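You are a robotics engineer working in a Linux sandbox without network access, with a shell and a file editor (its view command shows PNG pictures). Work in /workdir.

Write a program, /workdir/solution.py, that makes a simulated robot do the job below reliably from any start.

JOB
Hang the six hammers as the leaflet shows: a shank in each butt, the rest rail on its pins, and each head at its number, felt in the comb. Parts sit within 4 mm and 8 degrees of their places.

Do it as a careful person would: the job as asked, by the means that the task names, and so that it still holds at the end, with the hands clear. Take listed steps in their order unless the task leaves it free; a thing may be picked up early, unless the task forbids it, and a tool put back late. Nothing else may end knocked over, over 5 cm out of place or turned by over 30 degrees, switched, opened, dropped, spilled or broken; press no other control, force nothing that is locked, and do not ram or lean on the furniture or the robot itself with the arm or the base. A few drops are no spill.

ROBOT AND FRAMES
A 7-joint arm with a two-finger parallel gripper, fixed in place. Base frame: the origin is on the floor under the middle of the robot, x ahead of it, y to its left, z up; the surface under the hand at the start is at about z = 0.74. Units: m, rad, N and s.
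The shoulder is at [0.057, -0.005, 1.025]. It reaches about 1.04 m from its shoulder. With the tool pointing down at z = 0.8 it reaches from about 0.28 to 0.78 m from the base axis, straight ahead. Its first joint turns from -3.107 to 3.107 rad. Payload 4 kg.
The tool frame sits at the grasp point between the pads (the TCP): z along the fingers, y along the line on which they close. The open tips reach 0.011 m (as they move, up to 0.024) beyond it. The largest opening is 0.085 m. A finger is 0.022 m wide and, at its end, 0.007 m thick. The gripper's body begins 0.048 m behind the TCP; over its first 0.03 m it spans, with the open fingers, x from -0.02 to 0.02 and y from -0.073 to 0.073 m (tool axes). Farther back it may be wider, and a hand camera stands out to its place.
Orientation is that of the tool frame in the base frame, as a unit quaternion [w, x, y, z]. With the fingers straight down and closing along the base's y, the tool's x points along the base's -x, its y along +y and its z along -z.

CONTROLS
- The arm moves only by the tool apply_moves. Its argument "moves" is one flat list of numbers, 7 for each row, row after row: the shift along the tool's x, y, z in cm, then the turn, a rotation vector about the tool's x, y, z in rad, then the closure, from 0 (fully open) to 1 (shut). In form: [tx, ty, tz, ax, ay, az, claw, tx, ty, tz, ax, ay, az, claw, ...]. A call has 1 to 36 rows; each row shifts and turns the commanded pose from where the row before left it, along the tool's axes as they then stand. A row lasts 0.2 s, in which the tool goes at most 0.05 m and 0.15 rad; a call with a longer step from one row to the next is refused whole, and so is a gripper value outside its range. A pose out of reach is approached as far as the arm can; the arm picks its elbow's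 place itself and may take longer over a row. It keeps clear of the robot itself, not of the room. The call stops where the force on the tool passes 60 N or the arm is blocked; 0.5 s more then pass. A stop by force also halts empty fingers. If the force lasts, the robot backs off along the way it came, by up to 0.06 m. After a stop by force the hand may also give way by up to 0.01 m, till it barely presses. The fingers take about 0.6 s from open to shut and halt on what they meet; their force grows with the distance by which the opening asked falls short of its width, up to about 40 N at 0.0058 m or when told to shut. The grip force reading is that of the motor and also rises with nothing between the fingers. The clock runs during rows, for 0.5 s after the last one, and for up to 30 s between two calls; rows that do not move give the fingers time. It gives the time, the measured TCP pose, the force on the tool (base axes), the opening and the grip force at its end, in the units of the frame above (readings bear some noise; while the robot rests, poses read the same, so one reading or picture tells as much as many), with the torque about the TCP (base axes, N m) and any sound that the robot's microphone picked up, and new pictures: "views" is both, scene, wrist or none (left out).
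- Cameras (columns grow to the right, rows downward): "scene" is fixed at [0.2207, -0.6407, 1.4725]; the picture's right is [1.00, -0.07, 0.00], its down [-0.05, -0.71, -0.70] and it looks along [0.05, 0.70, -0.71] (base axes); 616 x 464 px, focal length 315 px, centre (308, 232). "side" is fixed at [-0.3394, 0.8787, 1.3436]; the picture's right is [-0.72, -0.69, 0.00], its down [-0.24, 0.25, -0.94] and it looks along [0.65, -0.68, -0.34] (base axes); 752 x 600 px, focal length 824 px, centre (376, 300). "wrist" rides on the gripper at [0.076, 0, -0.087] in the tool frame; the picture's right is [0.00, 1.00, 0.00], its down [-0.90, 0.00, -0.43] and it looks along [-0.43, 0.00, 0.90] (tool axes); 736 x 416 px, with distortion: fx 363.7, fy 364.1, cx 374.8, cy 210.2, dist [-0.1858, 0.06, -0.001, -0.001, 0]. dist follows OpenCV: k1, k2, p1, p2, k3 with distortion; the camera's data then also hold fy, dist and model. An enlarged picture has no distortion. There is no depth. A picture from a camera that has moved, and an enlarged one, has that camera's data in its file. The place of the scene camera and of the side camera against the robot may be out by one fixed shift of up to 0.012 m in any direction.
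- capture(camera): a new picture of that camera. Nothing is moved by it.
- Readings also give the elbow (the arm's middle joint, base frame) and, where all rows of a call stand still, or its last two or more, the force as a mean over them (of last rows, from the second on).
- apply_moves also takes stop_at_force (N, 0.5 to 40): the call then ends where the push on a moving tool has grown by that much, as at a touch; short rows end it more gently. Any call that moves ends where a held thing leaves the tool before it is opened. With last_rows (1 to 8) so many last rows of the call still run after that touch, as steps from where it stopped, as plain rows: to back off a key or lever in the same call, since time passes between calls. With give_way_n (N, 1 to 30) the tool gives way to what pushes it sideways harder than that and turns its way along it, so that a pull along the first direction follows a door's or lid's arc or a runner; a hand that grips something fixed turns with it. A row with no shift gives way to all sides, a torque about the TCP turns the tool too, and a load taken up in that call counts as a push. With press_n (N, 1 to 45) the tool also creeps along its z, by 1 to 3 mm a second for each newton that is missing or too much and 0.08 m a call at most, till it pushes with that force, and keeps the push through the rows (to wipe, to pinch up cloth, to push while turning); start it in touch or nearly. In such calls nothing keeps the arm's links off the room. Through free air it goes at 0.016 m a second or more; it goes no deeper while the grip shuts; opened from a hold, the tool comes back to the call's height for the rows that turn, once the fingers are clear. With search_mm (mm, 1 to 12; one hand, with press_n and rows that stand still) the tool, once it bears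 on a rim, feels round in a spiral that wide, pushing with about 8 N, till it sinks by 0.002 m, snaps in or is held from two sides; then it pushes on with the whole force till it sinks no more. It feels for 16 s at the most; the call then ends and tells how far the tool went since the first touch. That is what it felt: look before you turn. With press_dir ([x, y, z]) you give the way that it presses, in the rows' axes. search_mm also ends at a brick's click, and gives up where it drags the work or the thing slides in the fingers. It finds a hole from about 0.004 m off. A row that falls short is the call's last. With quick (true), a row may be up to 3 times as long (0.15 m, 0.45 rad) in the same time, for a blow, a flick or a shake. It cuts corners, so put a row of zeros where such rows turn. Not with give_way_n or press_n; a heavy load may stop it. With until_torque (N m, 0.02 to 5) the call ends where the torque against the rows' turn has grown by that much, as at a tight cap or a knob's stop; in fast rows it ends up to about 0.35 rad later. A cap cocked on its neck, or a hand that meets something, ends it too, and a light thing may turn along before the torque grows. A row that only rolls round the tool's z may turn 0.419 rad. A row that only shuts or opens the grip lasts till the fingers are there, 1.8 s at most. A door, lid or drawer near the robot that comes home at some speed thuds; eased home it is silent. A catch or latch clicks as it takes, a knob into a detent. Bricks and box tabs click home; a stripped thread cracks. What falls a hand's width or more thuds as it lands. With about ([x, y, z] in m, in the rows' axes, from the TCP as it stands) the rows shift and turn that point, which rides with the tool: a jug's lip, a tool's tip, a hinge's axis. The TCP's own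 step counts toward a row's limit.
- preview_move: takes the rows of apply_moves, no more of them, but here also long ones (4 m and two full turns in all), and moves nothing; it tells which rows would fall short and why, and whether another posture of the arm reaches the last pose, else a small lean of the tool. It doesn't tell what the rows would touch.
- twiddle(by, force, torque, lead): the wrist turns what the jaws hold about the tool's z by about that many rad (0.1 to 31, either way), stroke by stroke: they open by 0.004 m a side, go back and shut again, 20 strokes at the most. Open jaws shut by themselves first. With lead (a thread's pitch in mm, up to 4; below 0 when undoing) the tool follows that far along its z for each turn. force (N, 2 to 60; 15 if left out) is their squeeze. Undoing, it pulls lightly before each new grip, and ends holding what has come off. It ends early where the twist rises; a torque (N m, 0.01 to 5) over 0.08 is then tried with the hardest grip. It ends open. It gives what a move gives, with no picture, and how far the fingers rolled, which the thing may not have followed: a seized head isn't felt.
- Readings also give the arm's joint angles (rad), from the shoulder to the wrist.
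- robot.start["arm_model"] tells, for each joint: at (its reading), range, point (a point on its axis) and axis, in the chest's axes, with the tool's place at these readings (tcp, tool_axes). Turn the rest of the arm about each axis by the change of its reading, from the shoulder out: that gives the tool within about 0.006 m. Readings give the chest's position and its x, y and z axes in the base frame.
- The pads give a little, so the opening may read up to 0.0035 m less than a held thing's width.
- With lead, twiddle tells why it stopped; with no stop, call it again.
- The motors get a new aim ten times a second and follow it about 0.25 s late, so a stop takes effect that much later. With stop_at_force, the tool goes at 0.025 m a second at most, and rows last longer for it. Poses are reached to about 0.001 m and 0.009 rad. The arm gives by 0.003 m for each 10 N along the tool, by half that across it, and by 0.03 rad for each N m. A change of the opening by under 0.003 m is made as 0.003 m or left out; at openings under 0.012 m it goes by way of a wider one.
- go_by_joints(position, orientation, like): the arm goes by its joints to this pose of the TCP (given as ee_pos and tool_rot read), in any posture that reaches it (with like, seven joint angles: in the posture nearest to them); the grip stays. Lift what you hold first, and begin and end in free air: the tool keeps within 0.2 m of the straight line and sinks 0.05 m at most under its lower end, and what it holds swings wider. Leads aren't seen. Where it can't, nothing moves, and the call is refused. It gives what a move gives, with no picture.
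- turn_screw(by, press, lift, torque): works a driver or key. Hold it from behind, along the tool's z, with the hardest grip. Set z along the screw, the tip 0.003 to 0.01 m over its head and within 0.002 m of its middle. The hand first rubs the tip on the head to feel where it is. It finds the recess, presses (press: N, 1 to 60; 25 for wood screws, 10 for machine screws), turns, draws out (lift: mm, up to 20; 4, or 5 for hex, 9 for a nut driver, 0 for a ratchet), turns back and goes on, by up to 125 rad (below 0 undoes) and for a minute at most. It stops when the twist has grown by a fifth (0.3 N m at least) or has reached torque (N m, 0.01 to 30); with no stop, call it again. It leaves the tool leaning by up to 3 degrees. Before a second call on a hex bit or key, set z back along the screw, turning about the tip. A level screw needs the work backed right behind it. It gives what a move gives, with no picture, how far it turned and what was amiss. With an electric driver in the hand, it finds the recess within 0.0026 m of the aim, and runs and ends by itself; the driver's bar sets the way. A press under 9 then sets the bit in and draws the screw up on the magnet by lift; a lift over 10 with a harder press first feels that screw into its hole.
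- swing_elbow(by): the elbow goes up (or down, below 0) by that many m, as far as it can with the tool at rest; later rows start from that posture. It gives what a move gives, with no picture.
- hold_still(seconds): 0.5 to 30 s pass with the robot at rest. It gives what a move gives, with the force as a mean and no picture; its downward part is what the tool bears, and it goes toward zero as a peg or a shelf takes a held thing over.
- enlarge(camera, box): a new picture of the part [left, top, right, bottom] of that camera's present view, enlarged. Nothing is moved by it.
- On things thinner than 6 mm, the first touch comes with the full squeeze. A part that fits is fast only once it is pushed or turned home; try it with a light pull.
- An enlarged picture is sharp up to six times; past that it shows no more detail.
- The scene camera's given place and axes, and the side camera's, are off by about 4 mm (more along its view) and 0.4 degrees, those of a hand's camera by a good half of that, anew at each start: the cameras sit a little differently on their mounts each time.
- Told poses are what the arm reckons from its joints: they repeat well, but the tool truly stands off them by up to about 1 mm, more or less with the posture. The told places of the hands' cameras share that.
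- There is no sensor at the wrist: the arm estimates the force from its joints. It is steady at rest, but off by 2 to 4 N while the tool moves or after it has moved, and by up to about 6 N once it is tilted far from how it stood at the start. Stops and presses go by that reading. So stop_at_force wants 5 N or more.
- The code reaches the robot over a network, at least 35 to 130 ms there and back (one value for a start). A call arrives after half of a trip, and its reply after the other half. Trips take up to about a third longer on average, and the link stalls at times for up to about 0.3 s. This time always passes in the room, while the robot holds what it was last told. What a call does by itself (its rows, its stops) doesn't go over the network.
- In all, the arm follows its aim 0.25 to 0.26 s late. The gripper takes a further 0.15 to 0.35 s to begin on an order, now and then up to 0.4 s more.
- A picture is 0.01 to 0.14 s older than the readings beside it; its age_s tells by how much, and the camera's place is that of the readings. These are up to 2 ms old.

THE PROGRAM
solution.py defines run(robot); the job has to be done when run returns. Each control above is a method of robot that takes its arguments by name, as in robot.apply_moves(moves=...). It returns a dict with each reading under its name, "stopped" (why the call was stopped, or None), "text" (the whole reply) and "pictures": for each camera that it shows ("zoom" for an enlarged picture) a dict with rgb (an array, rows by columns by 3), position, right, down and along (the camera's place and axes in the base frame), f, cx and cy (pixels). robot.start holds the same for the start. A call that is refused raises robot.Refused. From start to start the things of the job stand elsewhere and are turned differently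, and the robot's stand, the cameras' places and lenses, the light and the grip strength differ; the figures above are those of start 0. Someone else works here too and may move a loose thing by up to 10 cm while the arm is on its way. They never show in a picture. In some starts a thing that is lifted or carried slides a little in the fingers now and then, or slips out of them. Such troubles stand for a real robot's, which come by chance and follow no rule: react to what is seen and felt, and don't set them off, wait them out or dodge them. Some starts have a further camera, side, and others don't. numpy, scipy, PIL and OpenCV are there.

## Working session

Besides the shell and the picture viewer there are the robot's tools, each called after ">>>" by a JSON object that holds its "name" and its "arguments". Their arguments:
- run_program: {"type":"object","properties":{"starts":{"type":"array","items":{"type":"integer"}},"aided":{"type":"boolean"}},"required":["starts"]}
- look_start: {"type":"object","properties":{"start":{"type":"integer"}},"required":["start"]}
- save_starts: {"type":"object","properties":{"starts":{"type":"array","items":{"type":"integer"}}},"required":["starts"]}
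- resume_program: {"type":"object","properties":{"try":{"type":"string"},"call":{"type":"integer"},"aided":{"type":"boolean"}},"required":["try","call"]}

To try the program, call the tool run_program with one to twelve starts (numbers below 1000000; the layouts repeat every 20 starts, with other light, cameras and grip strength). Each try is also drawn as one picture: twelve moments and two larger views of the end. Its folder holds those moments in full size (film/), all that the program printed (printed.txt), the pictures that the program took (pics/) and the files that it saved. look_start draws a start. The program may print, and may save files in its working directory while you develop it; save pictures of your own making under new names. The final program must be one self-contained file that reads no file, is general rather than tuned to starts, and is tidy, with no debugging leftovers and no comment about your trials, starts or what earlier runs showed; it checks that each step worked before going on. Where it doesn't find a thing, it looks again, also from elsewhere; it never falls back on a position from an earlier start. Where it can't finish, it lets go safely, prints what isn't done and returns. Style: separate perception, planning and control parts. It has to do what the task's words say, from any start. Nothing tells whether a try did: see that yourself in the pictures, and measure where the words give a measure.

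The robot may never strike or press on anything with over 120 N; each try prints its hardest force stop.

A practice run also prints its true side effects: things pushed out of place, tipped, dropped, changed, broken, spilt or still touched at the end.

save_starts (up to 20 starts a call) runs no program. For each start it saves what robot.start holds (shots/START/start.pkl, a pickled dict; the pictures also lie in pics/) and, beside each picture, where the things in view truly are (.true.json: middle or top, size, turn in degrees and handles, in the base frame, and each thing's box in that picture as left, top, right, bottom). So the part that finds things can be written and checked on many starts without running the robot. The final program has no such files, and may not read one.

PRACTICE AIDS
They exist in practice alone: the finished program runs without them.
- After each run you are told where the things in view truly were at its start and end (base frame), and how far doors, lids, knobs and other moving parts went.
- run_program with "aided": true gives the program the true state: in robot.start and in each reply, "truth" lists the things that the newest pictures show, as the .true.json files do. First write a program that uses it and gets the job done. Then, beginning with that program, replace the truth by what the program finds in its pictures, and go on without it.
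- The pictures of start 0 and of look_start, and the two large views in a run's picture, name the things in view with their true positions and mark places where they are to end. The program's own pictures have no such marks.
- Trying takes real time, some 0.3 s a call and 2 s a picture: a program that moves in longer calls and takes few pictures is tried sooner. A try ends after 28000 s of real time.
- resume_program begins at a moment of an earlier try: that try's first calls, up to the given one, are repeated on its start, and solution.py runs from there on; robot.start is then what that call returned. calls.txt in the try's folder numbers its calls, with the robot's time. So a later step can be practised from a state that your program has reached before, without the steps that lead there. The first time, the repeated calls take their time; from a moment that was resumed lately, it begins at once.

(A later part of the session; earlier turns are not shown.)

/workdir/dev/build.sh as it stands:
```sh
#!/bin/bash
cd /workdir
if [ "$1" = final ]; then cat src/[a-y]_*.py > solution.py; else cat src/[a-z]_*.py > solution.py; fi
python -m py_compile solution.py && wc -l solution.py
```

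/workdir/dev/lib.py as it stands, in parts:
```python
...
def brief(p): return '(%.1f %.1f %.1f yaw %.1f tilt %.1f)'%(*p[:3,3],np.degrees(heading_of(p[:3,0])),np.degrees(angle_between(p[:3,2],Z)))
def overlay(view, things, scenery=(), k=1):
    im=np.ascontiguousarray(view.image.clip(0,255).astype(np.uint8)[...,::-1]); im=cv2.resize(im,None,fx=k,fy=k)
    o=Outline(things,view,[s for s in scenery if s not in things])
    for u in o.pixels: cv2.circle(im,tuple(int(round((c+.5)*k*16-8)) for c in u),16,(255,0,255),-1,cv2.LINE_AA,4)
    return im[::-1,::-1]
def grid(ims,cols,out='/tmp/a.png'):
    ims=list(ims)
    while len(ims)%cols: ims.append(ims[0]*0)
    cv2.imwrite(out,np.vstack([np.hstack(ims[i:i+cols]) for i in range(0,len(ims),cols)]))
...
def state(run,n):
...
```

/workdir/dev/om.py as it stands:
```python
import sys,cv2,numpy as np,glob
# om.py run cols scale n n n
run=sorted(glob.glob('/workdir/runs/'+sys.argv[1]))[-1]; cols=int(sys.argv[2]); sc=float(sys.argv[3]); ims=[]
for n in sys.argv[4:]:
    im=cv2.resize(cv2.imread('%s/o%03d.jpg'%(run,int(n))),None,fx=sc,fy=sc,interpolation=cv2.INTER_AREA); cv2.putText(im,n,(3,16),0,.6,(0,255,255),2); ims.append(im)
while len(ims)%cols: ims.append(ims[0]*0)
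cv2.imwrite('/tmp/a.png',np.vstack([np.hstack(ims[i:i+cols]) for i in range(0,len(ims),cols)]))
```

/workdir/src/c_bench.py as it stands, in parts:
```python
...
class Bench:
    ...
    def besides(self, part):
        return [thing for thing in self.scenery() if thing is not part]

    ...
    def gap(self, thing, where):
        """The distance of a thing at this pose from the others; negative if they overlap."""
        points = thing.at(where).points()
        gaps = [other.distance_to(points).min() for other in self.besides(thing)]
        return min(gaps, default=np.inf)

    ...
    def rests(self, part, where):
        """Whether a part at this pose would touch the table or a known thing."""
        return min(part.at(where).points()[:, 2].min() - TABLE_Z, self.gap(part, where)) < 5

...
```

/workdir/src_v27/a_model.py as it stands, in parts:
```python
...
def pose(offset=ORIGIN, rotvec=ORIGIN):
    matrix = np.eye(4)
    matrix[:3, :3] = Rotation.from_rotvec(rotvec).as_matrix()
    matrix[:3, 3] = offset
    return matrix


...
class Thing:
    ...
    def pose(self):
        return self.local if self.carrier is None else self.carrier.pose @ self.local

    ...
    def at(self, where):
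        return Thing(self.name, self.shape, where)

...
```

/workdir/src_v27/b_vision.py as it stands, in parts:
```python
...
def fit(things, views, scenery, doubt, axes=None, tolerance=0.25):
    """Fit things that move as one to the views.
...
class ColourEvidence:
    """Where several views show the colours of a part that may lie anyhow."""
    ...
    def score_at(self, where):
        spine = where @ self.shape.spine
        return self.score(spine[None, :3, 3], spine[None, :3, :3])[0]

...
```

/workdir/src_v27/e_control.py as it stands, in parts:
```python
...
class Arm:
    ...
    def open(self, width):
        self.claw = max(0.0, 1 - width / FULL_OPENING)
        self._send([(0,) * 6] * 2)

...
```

View /tmp/a.png

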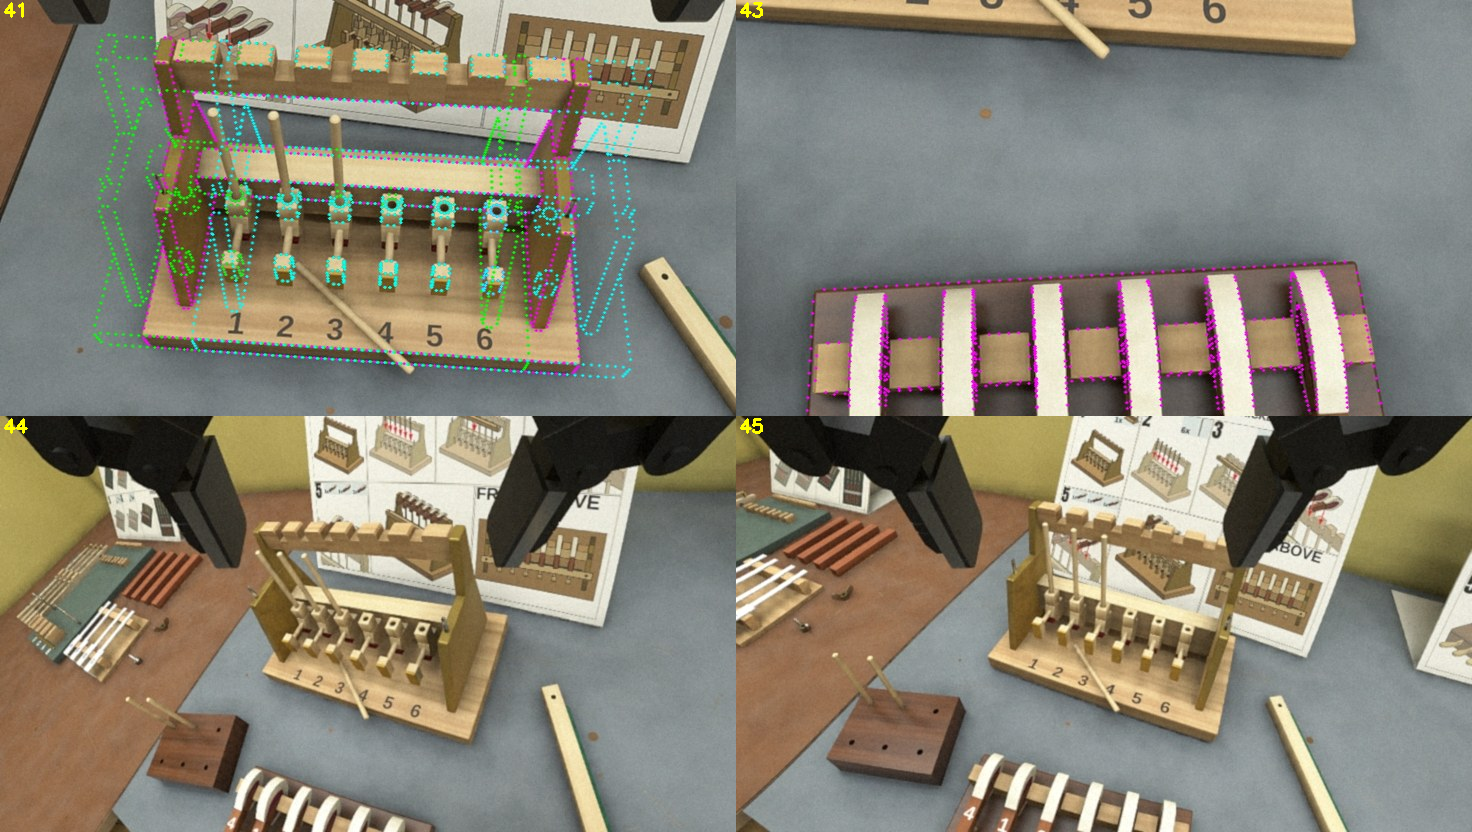

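```bash
cd /workdir; sed -n 318,332p runs/031_start407/log.txt | cut -c1-130; cat > dev/t22.py <<'E'
exec(open('/workdir/dev/lib.py').read())
run='031_start407'
vs=[state(run,n) for n in (47,48,49)]; b=vs[0][0]; views=[v[3] for v in vs]
p=[s for s in b.shanks if s.name=='shank 4'][0]
col=ColourEvidence(p.shape,views,b.table,b.besides(p))
print(brief(p.spine),col.score_at(p.pose),b.rests(p,p.pose))
frame=p.pose@p.shape.spine
w,q=fit([p],views,b.besides(p),(4,2.5,2.5,.22,8/105,8/105),frame); print(brief(w@p.shape.spine),q,col.score_at(w),b.rests(p,w),b.gap(p,w))
grid([overlay(v,[p.at(w)],b.besides(p)) for v in views]+[cv2.cvtColor((col.maps['pale'][0]*255).astype(np.uint8),cv2.COLOR_GRAY2BGR)[::-1,::-1]],2)
E
python dev/t22.py
```

```text
PIC 46 f=363 t=269 call 160
   loose shank  q=0.72 [-0.8 -1.7  1.8] [-1.   1.7 -0. ] 3
     colour 0.36 at [580.2 -62.7 769.6] tilt 84
  mv 36   [597.2 -71.4 995.9] F [ 1.2 -0.5  1.9] op 85.3 S620 e0.2 q -0.10 0.64 0.29 1.15 -0.36 1.46 -0.89   
  mv 13   [ 579.5 -158.5  975.7] F [ 2.2  0.6 -0.5] op 85.3 S655 e0.4 q -0.25 0.84 0.57 0.97 -0.68 1.76 -2.24   
PIC 47 f=740 t=283 call 163
  mv 6   [486.4 -83.3 975.5] F [ 1.9 -1.2  0. ] op 85.3 S415 e0.3 q 0.49 0.25 0.99 2.00 -0.60 0.81 -2.11   
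PIC 48 f=783 t=286 call 165
  mv 6   [544.8  22.5 978.3] F [ 0.6 -0.9  3.1] op 85.3 S539 e0.8 q 1.00 0.77 1.28 1.54 -0.35 1.19 -2.73   
PIC 49 f=722 t=288 call 167
   PINNED False
   TRUE-est [-19.2 -63.9 195.4] tilt 90 est 83.1
  mv 9   [ 483.8  -95.1 1051.5] F [ 1.8  0.4 -1. ] op 85.3 S547 e0.5 q 0.18 0.51 1.10 1.51 -0.77 1.68 -2.44   
PIC 50 f=363 t=290 call 169
  mv 36   [ 423.9   30.5 1044.6] F [ 1.8  0.  -0.8] op 85.3 S420 e0.0 q 0.45 -0.06 0.36 1.97 0.02 0.94 1.30   
(580.2 -62.7 769.6 yaw 23.4 tilt 96.3) 0.08416668 True
(581.2 -60.8 769.6 yaw 23.8 tilt 96.3) 0.16203747985342318 0.1134484 True -3.182388614006527
```

View /tmp/a.png

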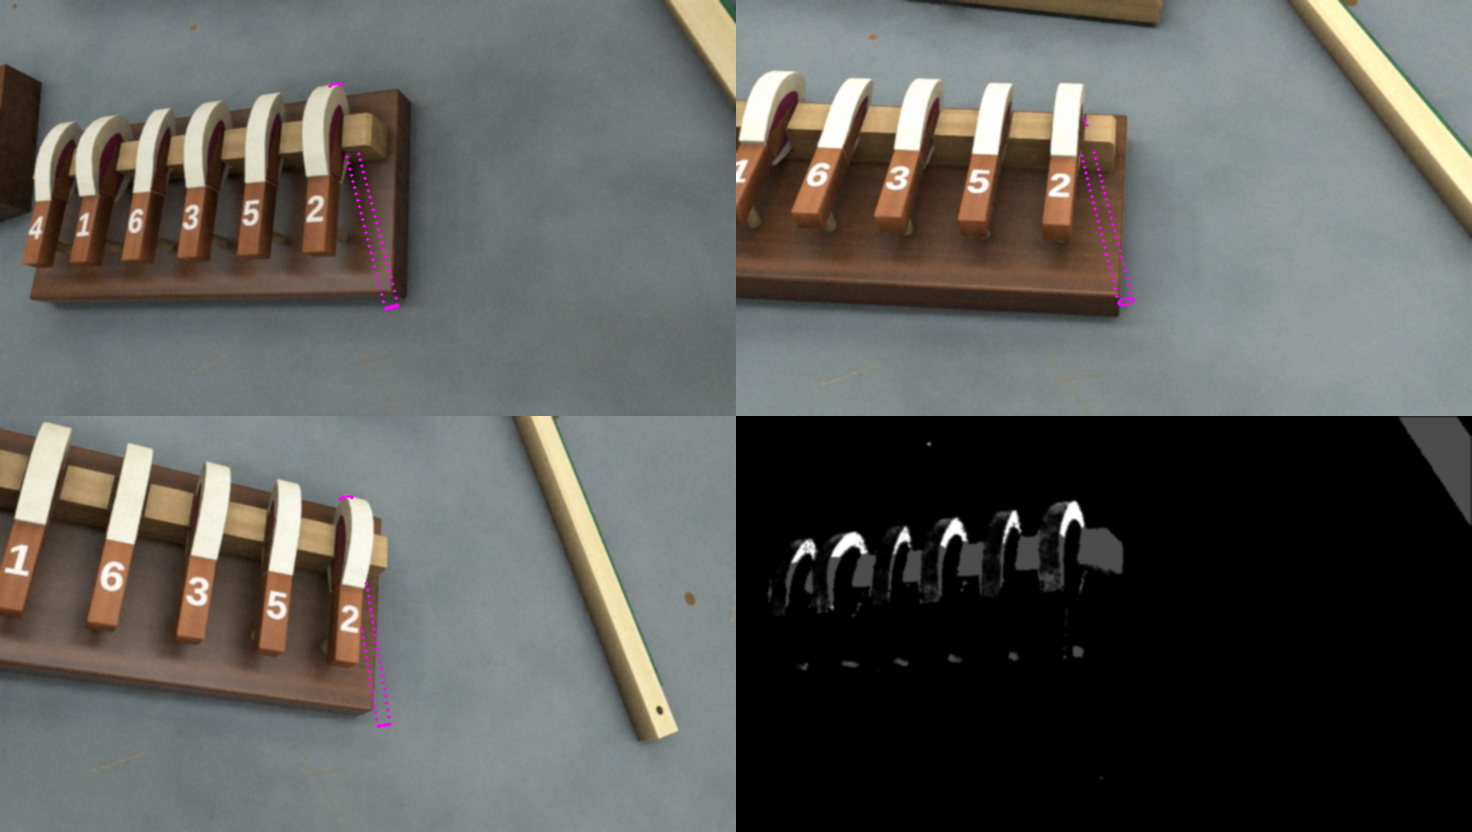

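```bash
cd /workdir; dev/build.sh
```

```text
2181 solution.py
```

>>> {"name": "run_program", "arguments": {"starts": [512,513,514,515,516,517,518,519,505,506,507,503], "aided": true}}

```text
start 512: the program ran to its end; ended at 1057 s after 479 calls; force stops 0; side effects: none; picture: runs/032_start512/film.png
truly, at the start (base frame, m): hammer jig middle [0.744, -0.011, 0.828], turned 64.0 degrees; hammer shank middle [0.461, 0.17, 0.802], turned -64.0 degrees; felt hammer head middle [0.54, -0.018, 0.779], turned -102.0 degrees; hammer shank middle [0.504, 0.191, 0.802], turned -64.0 degrees; felt hammer head middle [0.513, -0.143, 0.779], turned -102.0 degrees; hammer shank middle [0.479, 0.134, 0.802], turned -64.0 degrees; felt hammer head middle [0.527, -0.08, 0.779], turned -102.0 degrees; hammer shank middle [0.522, 0.155, 0.802], turned -64.0 degrees; felt hammer head middle [0.547, 0.013, 0.779], turned -102.0 degrees; hammer shank middle [0.497, 0.098, 0.802], turned -64.0 degrees; felt hammer head middle [0.52, -0.112, 0.779], turned -102.0 degrees; hammer shank middle [0.54, 0.119, 0.802], turned -64.0 degrees; felt hammer head middle [0.533, -0.049, 0.779], turned -102.0 degrees; hammer rest rail middle [0.709, -0.282, 0.748], turned 159.0 degrees; shank stand middle [0.501, 0.144, 0.755], turned -64.0 degrees; head rack middle [0.526, -0.064, 0.761], turned -102.0 degrees
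truly, at the end (base frame, m): hammer jig middle [0.744, -0.011, 0.828], turned 64.0 degrees; hammer shank middle [0.714, -0.085, 0.866], turned -97.0 degrees; felt hammer head middle [0.54, -0.018, 0.779], turned -102.0 degrees; hammer shank middle [0.756, 0.001, 0.866], turned -87.0 degrees; felt hammer head middle [0.513, -0.143, 0.779], turned -102.0 degrees; hammer shank middle [0.728, -0.057, 0.866], turned -86.0 degrees; felt hammer head middle [0.527, -0.08, 0.779], turned -102.0 degrees; hammer shank middle [0.77, 0.03, 0.866], turned -80.0 degrees; felt hammer head middle [0.547, 0.013, 0.779], turned -102.0 degrees; hammer shank middle [0.742, -0.028, 0.866], turned -77.0 degrees; felt hammer head middle [0.52, -0.112, 0.779], turned -102.0 degrees; hammer shank middle [0.784, 0.059, 0.866], turned -73.0 degrees; felt hammer head middle [0.533, -0.049, 0.779], turned -102.0 degrees; hammer rest rail middle [0.622, -0.281, 0.748], turned -90.0 degrees; head rack middle [0.526, -0.064, 0.761], turned -102.0 degrees; brass wing nut middle [0.695, -0.543, 0.822], turned -90.0 degrees
drops {}
t=358 pic 59 call 214 setback: something is in the way of the rail
t=445 pic 71 call 247 setback: something is in the way of the rail
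t=532 pic 83 call 280 setback: something is in the way of the rail
t=621 pic 95 call 313 setback: something is in the way of the rail
t=708 pic 107 call 346 setback: something is in the way of the rail
t=796 pic 119 call 379 setback: something is in the way of the rail
t=884 pic 131 call 412 setback: something is in the way of the rail
t=971 pic 143 call 445 setback: something is in the way of the rail
t=1054 pic 155 call 478 setback: something is in the way of the rail
Stopped: the rail will not go to its place. Not hung: the rail, head 1, head 2, head 3, head 4, head 5, head 6.
end t=1056 pics 155 calls 479

start 513: the program ran to its end; ended at 500 s after 352 calls; force stops 0; side effects: none; picture: runs/032_start513/film.png
truly, at the start (base frame, m): hammer jig middle [0.741, -0.093, 0.828], turned -86.0 degrees; hammer shank middle [0.509, 0.124, 0.802], turned -89.0 degrees; felt hammer head middle [0.552, -0.081, 0.779], turned -78.0 degrees; hammer shank middle [0.557, 0.124, 0.802], turned -89.0 degrees; felt hammer head middle [0.579, -0.206, 0.779], turned -78.0 degrees; hammer shank middle [0.51, 0.084, 0.802], turned -89.0 degrees; felt hammer head middle [0.566, -0.143, 0.779], turned -78.0 degrees; hammer shank middle [0.558, 0.084, 0.802], turned -89.0 degrees; felt hammer head middle [0.546, -0.05, 0.779], turned -78.0 degrees; hammer shank middle [0.51, 0.044, 0.802], turned -89.0 degrees; felt hammer head middle [0.573, -0.175, 0.779], turned -78.0 degrees; hammer shank middle [0.558, 0.044, 0.802], turned -89.0 degrees; felt hammer head middle [0.559, -0.112, 0.779], turned -78.0 degrees; hammer rest rail middle [0.761, -0.287, 0.748], turned 8.0 degrees; shank stand middle [0.534, 0.084, 0.755], turned -89.0 degrees; head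 rack middle [0.559, -0.129, 0.761], turned -78.0 degrees
truly, at the end (base frame, m): hammer jig middle [0.741, -0.093, 0.828], turned -86.0 degrees; hammer shank middle [0.735, -0.077, 0.866], turned -111.0 degrees; felt hammer head middle [0.757, -0.011, 0.917], turned -86.0 degrees; hammer shank middle [0.741, -0.173, 0.866], turned -118.0 degrees; felt hammer head middle [0.759, -0.043, 0.917], turned -86.0 degrees; hammer shank middle [0.732, -0.045, 0.866], turned -103.0 degrees; felt hammer head middle [0.761, -0.075, 0.917], turned -86.0 degrees; hammer shank middle [0.739, -0.141, 0.866], turned -110.0 degrees; felt hammer head middle [0.762, -0.107, 0.917], turned -86.0 degrees; hammer shank middle [0.73, -0.013, 0.866], turned -97.0 degrees; felt hammer head middle [0.766, -0.139, 0.917], turned -86.0 degrees; hammer shank middle [0.736, -0.109, 0.866], turned -103.0 degrees; felt hammer head middle [0.768, -0.171, 0.917], turned -86.0 degrees; hammer rest rail middle [0.721, -0.094, 0.866], turned -86.0 degrees; head rack middle [0.558, -0.127, 0.761], turned -78.0 degrees; leaflet middle [1.02, -0.093, 0.873], turned -86.0 degrees
drops {}
end t=500 pics 83 calls 352

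start 514: the program ran to its end; ended at 534 s after 375 calls; force stops 0; side effects: none; picture: runs/032_start514/film.png
truly, at the start (base frame, m): hammer jig middle [0.722, 0.047, 0.828], turned 76.0 degrees; hammer shank middle [0.496, 0.27, 0.802], turned -96.0 degrees; felt hammer head middle [0.486, 0.066, 0.779], turned -82.0 degrees; hammer shank middle [0.543, 0.265, 0.802], turned -96.0 degrees; felt hammer head middle [0.504, -0.06, 0.779], turned -82.0 degrees; hammer shank middle [0.492, 0.23, 0.802], turned -96.0 degrees; felt hammer head middle [0.495, 0.003, 0.779], turned -82.0 degrees; hammer shank middle [0.539, 0.225, 0.802], turned -96.0 degrees; felt hammer head middle [0.481, 0.098, 0.779], turned -82.0 degrees; hammer shank middle [0.488, 0.19, 0.802], turned -96.0 degrees; felt hammer head middle [0.499, -0.029, 0.779], turned -82.0 degrees; hammer shank middle [0.535, 0.186, 0.802], turned -96.0 degrees; felt hammer head middle [0.49, 0.035, 0.779], turned -82.0 degrees; hammer rest rail middle [0.641, -0.226, 0.748], turned 14.0 degrees; shank stand middle [0.516, 0.228, 0.755], turned -96.0 degrees; head rack middle [0.488, 0.018, 0.761], turned -82.0 degrees
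truly, at the end (base frame, m): hammer jig middle [0.722, 0.047, 0.828], turned 76.0 degrees; hammer shank middle [0.723, 0.03, 0.866], turned -124.0 degrees; felt hammer head middle [0.682, -0.025, 0.917], turned 75.0 degrees; hammer shank middle [0.747, 0.123, 0.866], turned -115.0 degrees; felt hammer head middle [0.688, 0.005, 0.917], turned 75.0 degrees; hammer shank middle [0.715, -0.001, 0.867], turned -123.0 degrees; felt hammer head middle [0.698, 0.037, 0.917], turned 75.0 degrees; hammer shank middle [0.739, 0.092, 0.866], turned -115.0 degrees; felt hammer head middle [0.705, 0.067, 0.917], turned 75.0 degrees; hammer shank middle [0.707, -0.032, 0.866], turned -122.0 degrees; felt hammer head middle [0.713, 0.098, 0.917], turned 75.0 degrees; hammer shank middle [0.731, 0.061, 0.866], turned -113.0 degrees; felt hammer head middle [0.721, 0.13, 0.917], turned 76.0 degrees; hammer rest rail middle [0.741, 0.041, 0.866], turned 76.0 degrees; leaflet middle [0.952, 0.045, 0.873], turned -87.0 degrees; head rack middle [0.488, 0.017, 0.761], turned -82.0 degrees
drops {}
end t=534 pics 86 calls 375

start 515: the program ran to its end; ended at 504 s after 352 calls; force stops 0; side effects: none; picture: runs/032_start515/film.png
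truly, at the start (base frame, m): hammer jig middle [0.61, 0.072, 0.828], turned 96.0 degrees; hammer shank middle [0.374, 0.25, 0.802], turned -97.0 degrees; felt hammer head middle [0.422, -0.07, 0.779], turned -102.0 degrees; hammer shank middle [0.421, 0.244, 0.802], turned -97.0 degrees; felt hammer head middle [0.395, -0.195, 0.779], turned -102.0 degrees; hammer shank middle [0.369, 0.21, 0.802], turned -97.0 degrees; felt hammer head middle [0.408, -0.132, 0.779], turned -102.0 degrees; hammer shank middle [0.416, 0.204, 0.802], turned -97.0 degrees; felt hammer head middle [0.429, -0.038, 0.779], turned -102.0 degrees; hammer shank middle [0.364, 0.17, 0.802], turned -97.0 degrees; felt hammer head middle [0.401, -0.163, 0.779], turned -102.0 degrees; hammer shank middle [0.411, 0.164, 0.802], turned -97.0 degrees; felt hammer head middle [0.415, -0.101, 0.779], turned -102.0 degrees; hammer rest rail middle [0.59, -0.218, 0.748], turned -133.0 degrees; shank stand middle [0.393, 0.207, 0.755], turned -97.0 degrees; wing nut middle [0.497, 0.476, 0.749], turned -90.0 degrees
truly, at the end (base frame, m): hammer jig middle [0.61, 0.072, 0.828], turned 96.0 degrees; hammer shank middle [0.613, 0.088, 0.866], turned -127.0 degrees; felt hammer head middle [0.597, -0.01, 0.917], turned 96.0 degrees; hammer shank middle [0.606, 0.152, 0.866], turned -115.0 degrees; felt hammer head middle [0.593, 0.022, 0.917], turned 96.0 degrees; hammer shank middle [0.62, 0.025, 0.866], turned -129.0 degrees; felt hammer head middle [0.59, 0.053, 0.917], turned 97.0 degrees; hammer shank middle [0.609, 0.12, 0.866], turned -115.0 degrees; felt hammer head middle [0.586, 0.085, 0.917], turned 96.0 degrees; hammer shank middle [0.623, -0.007, 0.866], turned -127.0 degrees; felt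 hammer head middle [0.583, 0.118, 0.917], turned 96.0 degrees; hammer shank middle [0.616, 0.056, 0.866], turned -116.0 degrees; felt hammer head middle [0.58, 0.149, 0.917], turned 96.0 degrees; hammer rest rail middle [0.629, 0.074, 0.866], turned 96.0 degrees; leaflet middle [0.829, 0.017, 0.873], turned -89.0 degrees; shank stand middle [0.393, 0.206, 0.755], turned -97.0 degrees
drops {}
end t=504 pics 83 calls 352

start 516: the program ran to its end; ended at 615 s after 371 calls; force stops 0; side effects: none; picture: runs/032_start516/film.png
truly, at the start (base frame, m): hammer jig middle [0.647, -0.027, 0.828], turned -100.0 degrees; hammer shank middle [0.435, 0.243, 0.802], turned -104.0 degrees; felt hammer head middle [0.47, -0.046, 0.779], turned -84.0 degrees; hammer shank middle [0.481, 0.231, 0.802], turned -104.0 degrees; felt hammer head middle [0.483, -0.173, 0.779], turned -84.0 degrees; hammer shank middle [0.425, 0.204, 0.802], turned -104.0 degrees; felt hammer head middle [0.476, -0.11, 0.779], turned -84.0 degrees; hammer shank middle [0.471, 0.192, 0.802], turned -104.0 degrees; felt hammer head middle [0.467, -0.014, 0.779], turned -84.0 degrees; hammer shank middle [0.415, 0.165, 0.802], turned -104.0 degrees; felt hammer head middle [0.48, -0.142, 0.779], turned -84.0 degrees; hammer shank middle [0.461, 0.153, 0.802], turned -104.0 degrees; felt hammer head middle [0.473, -0.078, 0.779], turned -84.0 degrees; hammer rest rail middle [0.589, -0.311, 0.748], turned -10.0 degrees; shank stand middle [0.448, 0.198, 0.755], turned -104.0 degrees; wing nut middle [0.547, 0.476, 0.749], turned -90.0 degrees
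truly, at the end (base frame, m): hammer jig middle [0.647, -0.027, 0.828], turned -100.0 degrees; hammer shank middle [0.639, -0.042, 0.866], turned -142.0 degrees; felt hammer head middle [0.681, 0.048, 0.917], turned -100.0 degrees; hammer shank middle [0.628, -0.105, 0.866], turned -143.0 degrees; felt hammer head middle [0.676, 0.017, 0.917], turned -99.0 degrees; hammer shank middle [0.649, 0.021, 0.866], turned -132.0 degrees; felt hammer head middle [0.671, -0.014, 0.917], turned -99.0 degrees; hammer shank middle [0.634, -0.073, 0.866], turned -138.0 degrees; felt hammer head middle [0.665, -0.046, 0.917], turned -100.0 degrees; hammer shank middle [0.655, 0.053, 0.866], turned -123.0 degrees; felt hammer head middle [0.66, -0.078, 0.917], turned -100.0 degrees; hammer shank middle [0.644, -0.01, 0.867], turned -125.0 degrees; felt hammer head middle [0.654, -0.109, 0.917], turned -99.0 degrees; hammer rest rail middle [0.627, -0.023, 0.866], turned -99.0 degrees; leaflet middle [0.896, 0.056, 0.873], turned -94.0 degrees; head rack middle [0.471, -0.095, 0.761], turned -84.0 degrees
drops {}
end t=614 pics 84 calls 371

start 517: the program ran to its end; ended at 538 s after 360 calls; force stops 0; side effects: none; picture: runs/032_start517/film.png
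truly, at the start (base frame, m): hammer jig middle [0.741, -0.114, 0.828], turned -84.0 degrees; hammer shank middle [0.6, 0.149, 0.802], turned -84.0 degrees; felt hammer head middle [0.558, -0.142, 0.779], turned -87.0 degrees; hammer shank middle [0.647, 0.154, 0.802], turned -84.0 degrees; felt hammer head middle [0.564, -0.27, 0.779], turned -87.0 degrees; hammer shank middle [0.604, 0.11, 0.802], turned -84.0 degrees; felt hammer head middle [0.561, -0.206, 0.779], turned -87.0 degrees; hammer shank middle [0.651, 0.114, 0.802], turned -84.0 degrees; felt hammer head middle [0.557, -0.11, 0.779], turned -87.0 degrees; hammer shank middle [0.608, 0.07, 0.802], turned -84.0 degrees; felt hammer head middle [0.563, -0.238, 0.779], turned -87.0 degrees; hammer shank middle [0.655, 0.075, 0.802], turned -84.0 degrees; felt hammer head middle [0.56, -0.174, 0.779], turned -87.0 degrees; hammer rest rail middle [0.747, -0.386, 0.748], turned 19.0 degrees; shank stand middle [0.627, 0.112, 0.755], turned -84.0 degrees; wing nut middle [0.647, 0.376, 0.749], turned -90.0 degrees
truly, at the end (base frame, m): hammer jig middle [0.741, -0.114, 0.828], turned -84.0 degrees; hammer shank middle [0.734, -0.099, 0.866], turned -107.0 degrees; felt hammer head middle [0.753, -0.032, 0.917], turned -84.0 degrees; hammer shank middle [0.744, -0.194, 0.866], turned -115.0 degrees; felt hammer head middle [0.757, -0.064, 0.917], turned -84.0 degrees; hammer shank middle [0.731, -0.067, 0.866], turned -101.0 degrees; felt hammer head middle [0.761, -0.096, 0.917], turned -84.0 degrees; hammer shank middle [0.741, -0.163, 0.867], turned -107.0 degrees; felt hammer head middle [0.765, -0.128, 0.917], turned -84.0 degrees; hammer shank middle [0.727, -0.035, 0.867], turned -95.0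 degrees; felt hammer head middle [0.768, -0.16, 0.917], turned -84.0 degrees; hammer shank middle [0.738, -0.131, 0.867], turned -103.0 degrees; felt hammer head middle [0.771, -0.191, 0.917], turned -84.0 degrees; hammer rest rail middle [0.721, -0.116, 0.866], turned -84.0 degrees; head rack middle [0.556, -0.188, 0.761], turned -87.0 degrees; leaflet middle [1.022, -0.149, 0.873], turned -92.0 degrees
drops {}
end t=538 pics 87 calls 360

start 518: the program ran to its end; ended at 537 s after 366 calls; force stops 0; side effects: none; picture: runs/032_start518/film.png
truly, at the start (base frame, m): hammer jig middle [0.67, 0.118, 0.828], turned -89.0 degrees; hammer shank middle [0.421, 0.29, 0.802], turned -77.0 degrees; felt hammer head middle [0.435, 0.068, 0.779], turned -79.0 degrees; hammer shank middle [0.467, 0.3, 0.802], turned -77.0 degrees; felt hammer head middle [0.46, -0.057, 0.779], turned -79.0 degrees; hammer shank middle [0.43, 0.251, 0.802], turned -77.0 degrees; felt hammer head middle [0.447, 0.005, 0.779], turned -79.0 degrees; hammer shank middle [0.476, 0.261, 0.802], turned -77.0 degrees; felt hammer head middle [0.428, 0.099, 0.779], turned -79.0 degrees; hammer shank middle [0.438, 0.212, 0.802], turned -77.0 degrees; felt hammer head middle [0.454, -0.026, 0.779], turned -79.0 degrees; hammer shank middle [0.485, 0.222, 0.802], turned -77.0 degrees; felt hammer head middle [0.441, 0.037, 0.779], turned -79.0 degrees; hammer rest rail middle [0.497, -0.149, 0.748], turned -174.0 degrees; shank stand middle [0.453, 0.256, 0.755], turned -77.0 degrees; head rack middle [0.44, 0.02, 0.761], turned -79.0 degrees
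truly, at the end (base frame, m): hammer jig middle [0.67, 0.118, 0.828], turned -89.0 degrees; hammer shank middle [0.664, 0.134, 0.866], turned -104.0 degrees; felt hammer head middle [0.69, 0.199, 0.917], turned -89.0 degrees; hammer shank middle [0.666, 0.038, 0.866], turned -109.0 degrees; felt hammer head middle [0.69, 0.167, 0.917], turned -89.0 degrees; hammer shank middle [0.664, 0.166, 0.866], turned -97.0 degrees; felt hammer head middle [0.69, 0.135, 0.917], turned -89.0 degrees; hammer shank middle [0.665, 0.07, 0.866], turned -103.0 degrees; felt hammer head middle [0.691, 0.102, 0.917], turned -89.0 degrees; hammer shank middle [0.664, 0.198, 0.866], turned -88.0 degrees; felt hammer head middle [0.692, 0.071, 0.917], turned -89.0 degrees; hammer shank middle [0.665, 0.102, 0.866], turned -97.0 degrees; felt hammer head middle [0.692, 0.038, 0.917], turned -90.0 degrees; hammer rest rail middle [0.651, 0.118, 0.866], turned -89.0 degrees; leaflet middle [0.916, 0.02, 0.873], turned -86.0 degrees; head rack middle [0.44, 0.022, 0.761], turned -78.0 degrees
drops {}
end t=537 pics 87 calls 366

start 519: the program ran to its end; ended at 556 s after 360 calls; force stops 0; side effects: none; picture: runs/032_start519/film.png
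truly, at the start (base frame, m): hammer jig middle [0.727, -0.014, 0.828], turned 89.0 degrees; hammer shank middle [0.542, 0.192, 0.802], turned -100.0 degrees; felt hammer head middle [0.579, -0.104, 0.779], turned -96.0 degrees; hammer shank middle [0.589, 0.184, 0.802], turned -100.0 degrees; felt hammer head middle [0.565, -0.231, 0.779], turned -96.0 degrees; hammer shank middle [0.535, 0.153, 0.802], turned -100.0 degrees; felt hammer head middle [0.572, -0.168, 0.779], turned -96.0 degrees; hammer shank middle [0.582, 0.145, 0.802], turned -100.0 degrees; felt hammer head middle [0.583, -0.072, 0.779], turned -96.0 degrees; hammer shank middle [0.528, 0.113, 0.802], turned -100.0 degrees; felt hammer head middle [0.569, -0.2, 0.779], turned -96.0 degrees; hammer shank middle [0.575, 0.105, 0.802], turned -100.0 degrees; felt hammer head middle [0.576, -0.136, 0.779], turned -96.0 degrees; hammer rest rail middle [0.725, -0.307, 0.748], turned -176.0 degrees; shank stand middle [0.559, 0.149, 0.755], turned -100.0 degrees
truly, at the end (base frame, m): hammer jig middle [0.727, -0.014, 0.828], turned 89.0 degrees; hammer shank middle [0.731, -0.03, 0.867], turned -125.0 degrees; felt hammer head middle [0.703, -0.094, 0.917], turned 89.0 degrees; hammer shank middle [0.733, 0.066, 0.866], turned -111.0 degrees; felt hammer head middle [0.704, -0.062, 0.917], turned 89.0 degrees; hammer shank middle [0.731, -0.062, 0.866], turned -123.0 degrees; felt hammer head middle [0.704, -0.03, 0.917], turned 89.0 degrees; hammer shank middle [0.733, 0.034, 0.867], turned -111.0 degrees; felt hammer head middle [0.706, 0.002, 0.917], turned 88.0 degrees; hammer shank middle [0.73, -0.094, 0.866], turned -122.0 degrees; felt hammer head middle [0.707, 0.035, 0.917], turned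 89.0 degrees; hammer shank middle [0.732, 0.002, 0.866], turned -107.0 degrees; felt hammer head middle [0.707, 0.066, 0.917], turned 89.0 degrees; hammer rest rail middle [0.746, -0.014, 0.866], turned 89.0 degrees; leaflet middle [0.971, -0.011, 0.873], turned -89.0 degrees; head rack middle [0.57, -0.15, 0.761], turned -96.0 degrees
drops {}
end t=556 pics 85 calls 360

start 505: the program ran to its end; ended at 673 s after 412 calls; force stops 0; side effects: none; picture: runs/032_start505/film.png
truly, at the start (base frame, m): hammer jig middle [0.783, 0.101, 0.828], turned -114.0 degrees; hammer shank middle [0.567, 0.288, 0.802], turned -128.0 degrees; felt hammer head middle [0.546, 0.079, 0.779], turned -95.0 degrees; hammer shank middle [0.605, 0.259, 0.802], turned -128.0 degrees; felt hammer head middle [0.535, -0.048, 0.779], turned -95.0 degrees; hammer shank middle [0.543, 0.257, 0.802], turned -128.0 degrees; felt hammer head middle [0.541, 0.016, 0.779], turned -95.0 degrees; hammer shank middle [0.58, 0.227, 0.802], turned -128.0 degrees; felt hammer head middle [0.549, 0.111, 0.779], turned -95.0 degrees; hammer shank middle [0.518, 0.225, 0.802], turned -128.0 degrees; felt hammer head middle [0.538, -0.016, 0.779], turned -95.0 degrees; hammer shank middle [0.556, 0.196, 0.802], turned -128.0 degrees; felt hammer head middle [0.543, 0.047, 0.779], turned -95.0 degrees; hammer rest rail middle [0.745, -0.184, 0.748], turned 38.0 degrees; shank stand middle [0.562, 0.242, 0.755], turned -128.0 degrees; head rack middle [0.538, 0.032, 0.761], turned -95.0 degrees
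truly, at the end (base frame, m): hammer jig middle [0.783, 0.101, 0.828], turned -114.0 degrees; hammer shank middle [0.759, 0.059, 0.866], turned -154.0 degrees; felt hammer head middle [0.835, 0.166, 0.917], turned -114.0 degrees; hammer shank middle [0.746, 0.03, 0.866], turned -152.0 degrees; felt hammer head middle [0.821, 0.136, 0.917], turned -114.0 degrees; hammer shank middle [0.785, 0.118, 0.866], turned -148.0 degrees; felt hammer head middle [0.809, 0.107, 0.917], turned -114.0 degrees; hammer shank middle [0.772, 0.088, 0.866], turned -144.0 degrees; felt hammer head middle [0.796, 0.078, 0.917], turned -114.0 degrees; hammer shank middle [0.811, 0.176, 0.866], turned -141.0 degrees; felt hammer head middle [0.783, 0.049, 0.917], turned -114.0 degrees; hammer shank middle [0.797, 0.147, 0.867], turned -138.0 degrees; felt hammer head middle [0.77, 0.019, 0.917], turned -115.0 degrees; hammer rest rail middle [0.765, 0.109, 0.866], turned -114.0 degrees; leaflet middle [1.036, 0.1, 0.873], turned -90.0 degrees; head rack middle [0.538, 0.031, 0.761], turned -95.0 degrees
drops {}
end t=672 pics 99 calls 412

start 506: the program ran to its end; ended at 660 s after 400 calls; force stops 0; side effects: none; picture: runs/032_start506/film.png
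truly, at the start (base frame, m): hammer jig middle [0.776, 0.104, 0.828], turned 84.0 degrees; hammer shank middle [0.523, 0.331, 0.802], turned -73.0 degrees; felt hammer head middle [0.557, 0.122, 0.779], turned -68.0 degrees; hammer shank middle [0.568, 0.345, 0.802], turned -73.0 degrees; felt hammer head middle [0.605, 0.004, 0.779], turned -68.0 degrees; hammer shank middle [0.534, 0.293, 0.802], turned -73.0 degrees; felt hammer head middle [0.581, 0.063, 0.779], turned -68.0 degrees; hammer shank middle [0.58, 0.307, 0.802], turned -73.0 degrees; felt hammer head middle [0.545, 0.152, 0.779], turned -68.0 degrees; hammer shank middle [0.546, 0.255, 0.802], turned -73.0 degrees; felt hammer head middle [0.593, 0.033, 0.779], turned -68.0 degrees; hammer shank middle [0.592, 0.269, 0.802], turned -73.0 degrees; felt hammer head middle [0.569, 0.093, 0.779], turned -68.0 degrees; hammer rest rail middle [0.744, -0.208, 0.748], turned -118.0 degrees; shank stand middle [0.557, 0.3, 0.755], turned -73.0 degrees
truly, at the end (base frame, m): hammer jig middle [0.776, 0.104, 0.828], turned 84.0 degrees; hammer shank middle [0.779, 0.088, 0.866], turned -102.0 degrees; felt hammer head middle [0.747, 0.027, 0.917], turned 84.0 degrees; hammer shank middle [0.789, 0.184, 0.866], turned -92.0 degrees; felt hammer head middle [0.749, 0.059, 0.917], turned 84.0 degrees; hammer shank middle [0.775, 0.056, 0.866], turned -102.0 degrees; felt hammer head middle [0.753, 0.091, 0.917], turned 85.0 degrees; hammer shank middle [0.785, 0.152, 0.866], turned -91.0 degrees; felt hammer head middle [0.755, 0.122, 0.917], turned 84.0 degrees; hammer shank middle [0.773, 0.024, 0.866], turned -99.0 degrees; felt hammer head middle [0.759, 0.154, 0.917], turned 85.0 degrees; hammer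 shank middle [0.782, 0.12, 0.867], turned -90.0 degrees; felt hammer head middle [0.763, 0.186, 0.917], turned 84.0 degrees; hammer rest rail middle [0.795, 0.103, 0.866], turned 84.0 degrees; leaflet middle [0.99, 0.105, 0.873], turned -91.0 degrees; head rack middle [0.572, 0.076, 0.761], turned -68.0 degrees
drops {}
end t=660 pics 97 calls 400

start 507: the program ran to its end; ended at 557 s after 394 calls; force stops 0; side effects: none; picture: runs/032_start507/film.png
truly, at the start (base frame, m): hammer jig middle [0.789, 0.072, 0.828], turned -89.0 degrees; hammer shank middle [0.547, 0.273, 0.802], turned -71.0 degrees; felt hammer head middle [0.571, 0.08, 0.779], turned -82.0 degrees; hammer shank middle [0.592, 0.289, 0.802], turned -71.0 degrees; felt hammer head middle [0.588, -0.046, 0.779], turned -82.0 degrees; hammer shank middle [0.56, 0.235, 0.802], turned -71.0 degrees; felt hammer head middle [0.579, 0.017, 0.779], turned -82.0 degrees; hammer shank middle [0.606, 0.251, 0.802], turned -71.0 degrees; felt hammer head middle [0.566, 0.112, 0.779], turned -82.0 degrees; hammer shank middle [0.573, 0.197, 0.802], turned -71.0 degrees; felt hammer head middle [0.584, -0.015, 0.779], turned -82.0 degrees; hammer shank middle [0.619, 0.213, 0.802], turned -71.0 degrees; felt hammer head middle [0.575, 0.049, 0.779], turned -82.0 degrees; hammer rest rail middle [0.685, -0.189, 0.748], turned -151.0 degrees; head rack middle [0.573, 0.032, 0.761], turned -82.0 degrees
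truly, at the end (base frame, m): hammer jig middle [0.789, 0.072, 0.828], turned -89.0 degrees; hammer shank middle [0.784, 0.088, 0.866], turned -94.0 degrees; felt hammer head middle [0.811, 0.153, 0.917], turned -89.0 degrees; hammer shank middle [0.786, -0.008, 0.866], turned -100.0 degrees; felt hammer head middle [0.811, 0.12, 0.917], turned -89.0 degrees; hammer shank middle [0.784, 0.12, 0.867], turned -86.0 degrees; felt hammer head middle [0.811, 0.088, 0.917], turned -89.0 degrees; hammer shank middle [0.786, 0.024, 0.866], turned -94.0 degrees; felt hammer head middle [0.812, 0.056, 0.917], turned -89.0 degrees; hammer shank middle [0.783, 0.152, 0.867], turned -80.0 degrees; felt hammer head middle [0.812, 0.024, 0.917], turned -89.0 degrees; hammer shank middle [0.785, 0.056, 0.867], turned -87.0 degrees; felt hammer head middle [0.813, -0.007, 0.917], turned -89.0 degrees; hammer rest rail middle [0.771, 0.072, 0.866], turned -89.0 degrees; leaflet middle [0.997, 0.036, 0.873], turned -94.0 degrees; head rack middle [0.573, 0.032, 0.761], turned -82.0 degrees
drops {}
end t=557 pics 90 calls 394

start 503: the program ran to its end; ended at 662 s after 403 calls; force stops 0; side effects: none; picture: runs/032_start503/film.png
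truly, at the start (base frame, m): hammer jig middle [0.474, 0.382, 0.828], turned -39.0 degrees; hammer shank middle [0.196, 0.366, 0.802], turned -44.0 degrees; felt hammer head middle [0.314, 0.234, 0.779], turned -46.0 degrees; hammer shank middle [0.229, 0.4, 0.802], turned -44.0 degrees; felt hammer head middle [0.402, 0.141, 0.779], turned -46.0 degrees; hammer shank middle [0.225, 0.338, 0.802], turned -44.0 degrees; felt hammer head middle [0.358, 0.187, 0.779], turned -46.0 degrees; hammer shank middle [0.258, 0.372, 0.802], turned -44.0 degrees; felt hammer head middle [0.291, 0.257, 0.779], turned -46.0 degrees; hammer shank middle [0.253, 0.31, 0.802], turned -44.0 degrees; felt hammer head middle [0.38, 0.164, 0.779], turned -46.0 degrees; hammer shank middle [0.287, 0.345, 0.802], turned -44.0 degrees; felt hammer head middle [0.336, 0.21, 0.779], turned -46.0 degrees; hammer rest rail middle [0.612, 0.127, 0.748], turned 68.0 degrees; shank stand middle [0.241, 0.355, 0.755], turned -44.0 degrees; head rack middle [0.344, 0.196, 0.761], turned -46.0 degrees
truly, at the end (base frame, m): hammer jig middle [0.474, 0.382, 0.828], turned -39.0 degrees; hammer shank middle [0.458, 0.388, 0.867], turned -94.0 degrees; felt hammer head middle [0.426, 0.449, 0.917], turned -39.0 degrees; hammer shank middle [0.533, 0.328, 0.866], turned -79.0 degrees; felt hammer head middle [0.45, 0.429, 0.917], turned -39.0 degrees; hammer shank middle [0.434, 0.408, 0.866], turned -59.0 degrees; felt hammer head middle [0.475, 0.408, 0.917], turned -39.0 degrees; hammer shank middle [0.508, 0.348, 0.866], turned -69.0 degrees; felt hammer head middle [0.501, 0.389, 0.917], turned -39.0 degrees; hammer shank middle [0.409, 0.429, 0.866], turned -52.0 degrees; felt hammer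 head middle [0.525, 0.369, 0.917], turned -39.0 degrees; hammer shank middle [0.484, 0.368, 0.866], turned -59.0 degrees; felt hammer head middle [0.55, 0.349, 0.917], turned -39.0 degrees; hammer rest rail middle [0.462, 0.368, 0.866], turned -39.0 degrees; leaflet middle [0.699, 0.512, 0.873], turned -38.0 degrees; head rack middle [0.342, 0.197, 0.761], turned -46.0 degrees
drops {}
end t=662 pics 92 calls 402
```

```bash
cd /workdir; n=$(grep -n "in the way" runs/032_start512/log.txt | head -1 | cut -d: -f1); sed -n "$((n-16)),$((n+1))p" runs/032_start512/log.txt | cut -c1-200; grep -n "^==" runs/032_start512/log.txt | sed -n '20,34p' | tr '\n' ';'; python dev/om.py 032_start512 2 0.9 45 46 58 59
```

```text
   TRUE-est [ 0.4 -0.3  0. ] tilt 0 est 0.0
== fetch_rail the rail
  mv 2   [ 657.3 -194.   970.2] F [-1.5 -0.4 -2.2] op 36.4 S713 e0.3 q -0.19 1.04 -0.24 0.50 0.57 1.82 2.54   
  mv 36   [ 607.9 -268.   976.7] F [-1.7  0.3  0.1] op 36.4 S665 e0.4 q -0.21 0.82 0.55 0.90 -0.33 1.50 -1.81   
  mv 7   [ 599.4 -280.5  977.5] F [-1.8  0.4 -1. ] op 36.4 S660 e0.5 q -0.21 0.82 0.69 0.94 -0.49 1.51 -2.52   
PIC 58 f=363 t=342 call 206
   fit e rail q=0.62 [ 0.6 -0.3  0.8] [ 0.1 -0.   0. ] 1
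  mv 2   [ 599.5 -280.3  977.3] F [-1.8  0.4 -1.1] op 36.4 S660 e0.5 q -0.21 0.83 0.69 0.94 -0.49 1.51 -2.52   
  mv 36   [ 622.2 -180.1  964. ] F [-1.3 -0.4 -0.6] op 36.4 S634 e0.3 q -0.42 0.75 -0.33 1.06 0.32 1.36 1.67   
  mv 1   [ 622.2 -179.7  964. ] F [-1.4 -0.6 -0.8] op 36.4 S634 e0.3 q -0.42 0.75 -0.33 1.06 0.32 1.36 1.67   
  mv 5   [ 621.8 -180.2  792.3] F [-2.2  2.5 -0.7] op 36.4 S587 e0.3 q -0.41 0.92 -0.28 1.30 0.39 0.95 1.58   
PIC 59 f=363 t=354 call 211
   fit e rail q=0.82 [-0.   0.3  0.2] [-0.  -0.1  0.1] 1
  mv 2   [ 622.9 -180.5  792.4] F [-2.   2.1 -1. ] op 36.4 S589 e0.3 q -0.41 0.93 -0.28 1.29 0.38 0.96 1.58   
  mv 7 g [ 625.5 -179.   778.7] F [-3.1  0.7 -1. ] op 36.4 S582 e0.3 q -0.43 0.94 -0.29 1.32 0.38 0.90 1.59  stopped in row 7: the force on the tool  
  mv 2   [ 622.3 -179.6  792.9] F [-1.6  0.  -1.6] op 36.4 S589 e0.3 q -0.41 0.93 -0.28 1.29 0.39 0.96 1.59   
!! SETBACK something is in the way of the rail
== search the rail
287:== let_go jig 16 44;294:== fetch_rail the rail;299:== shift_part the rail ;313:== lay_down  33.7;318:== let_go  33.7 35;321:== search the rail;324:== find ;365:== fetch_rail the rail;381:== search the rail;384:== find ;425:== fetch_rail the rail;441:== search the rail;444:== find ;485:== fetch_rail the rail;501:== search the rail;
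```

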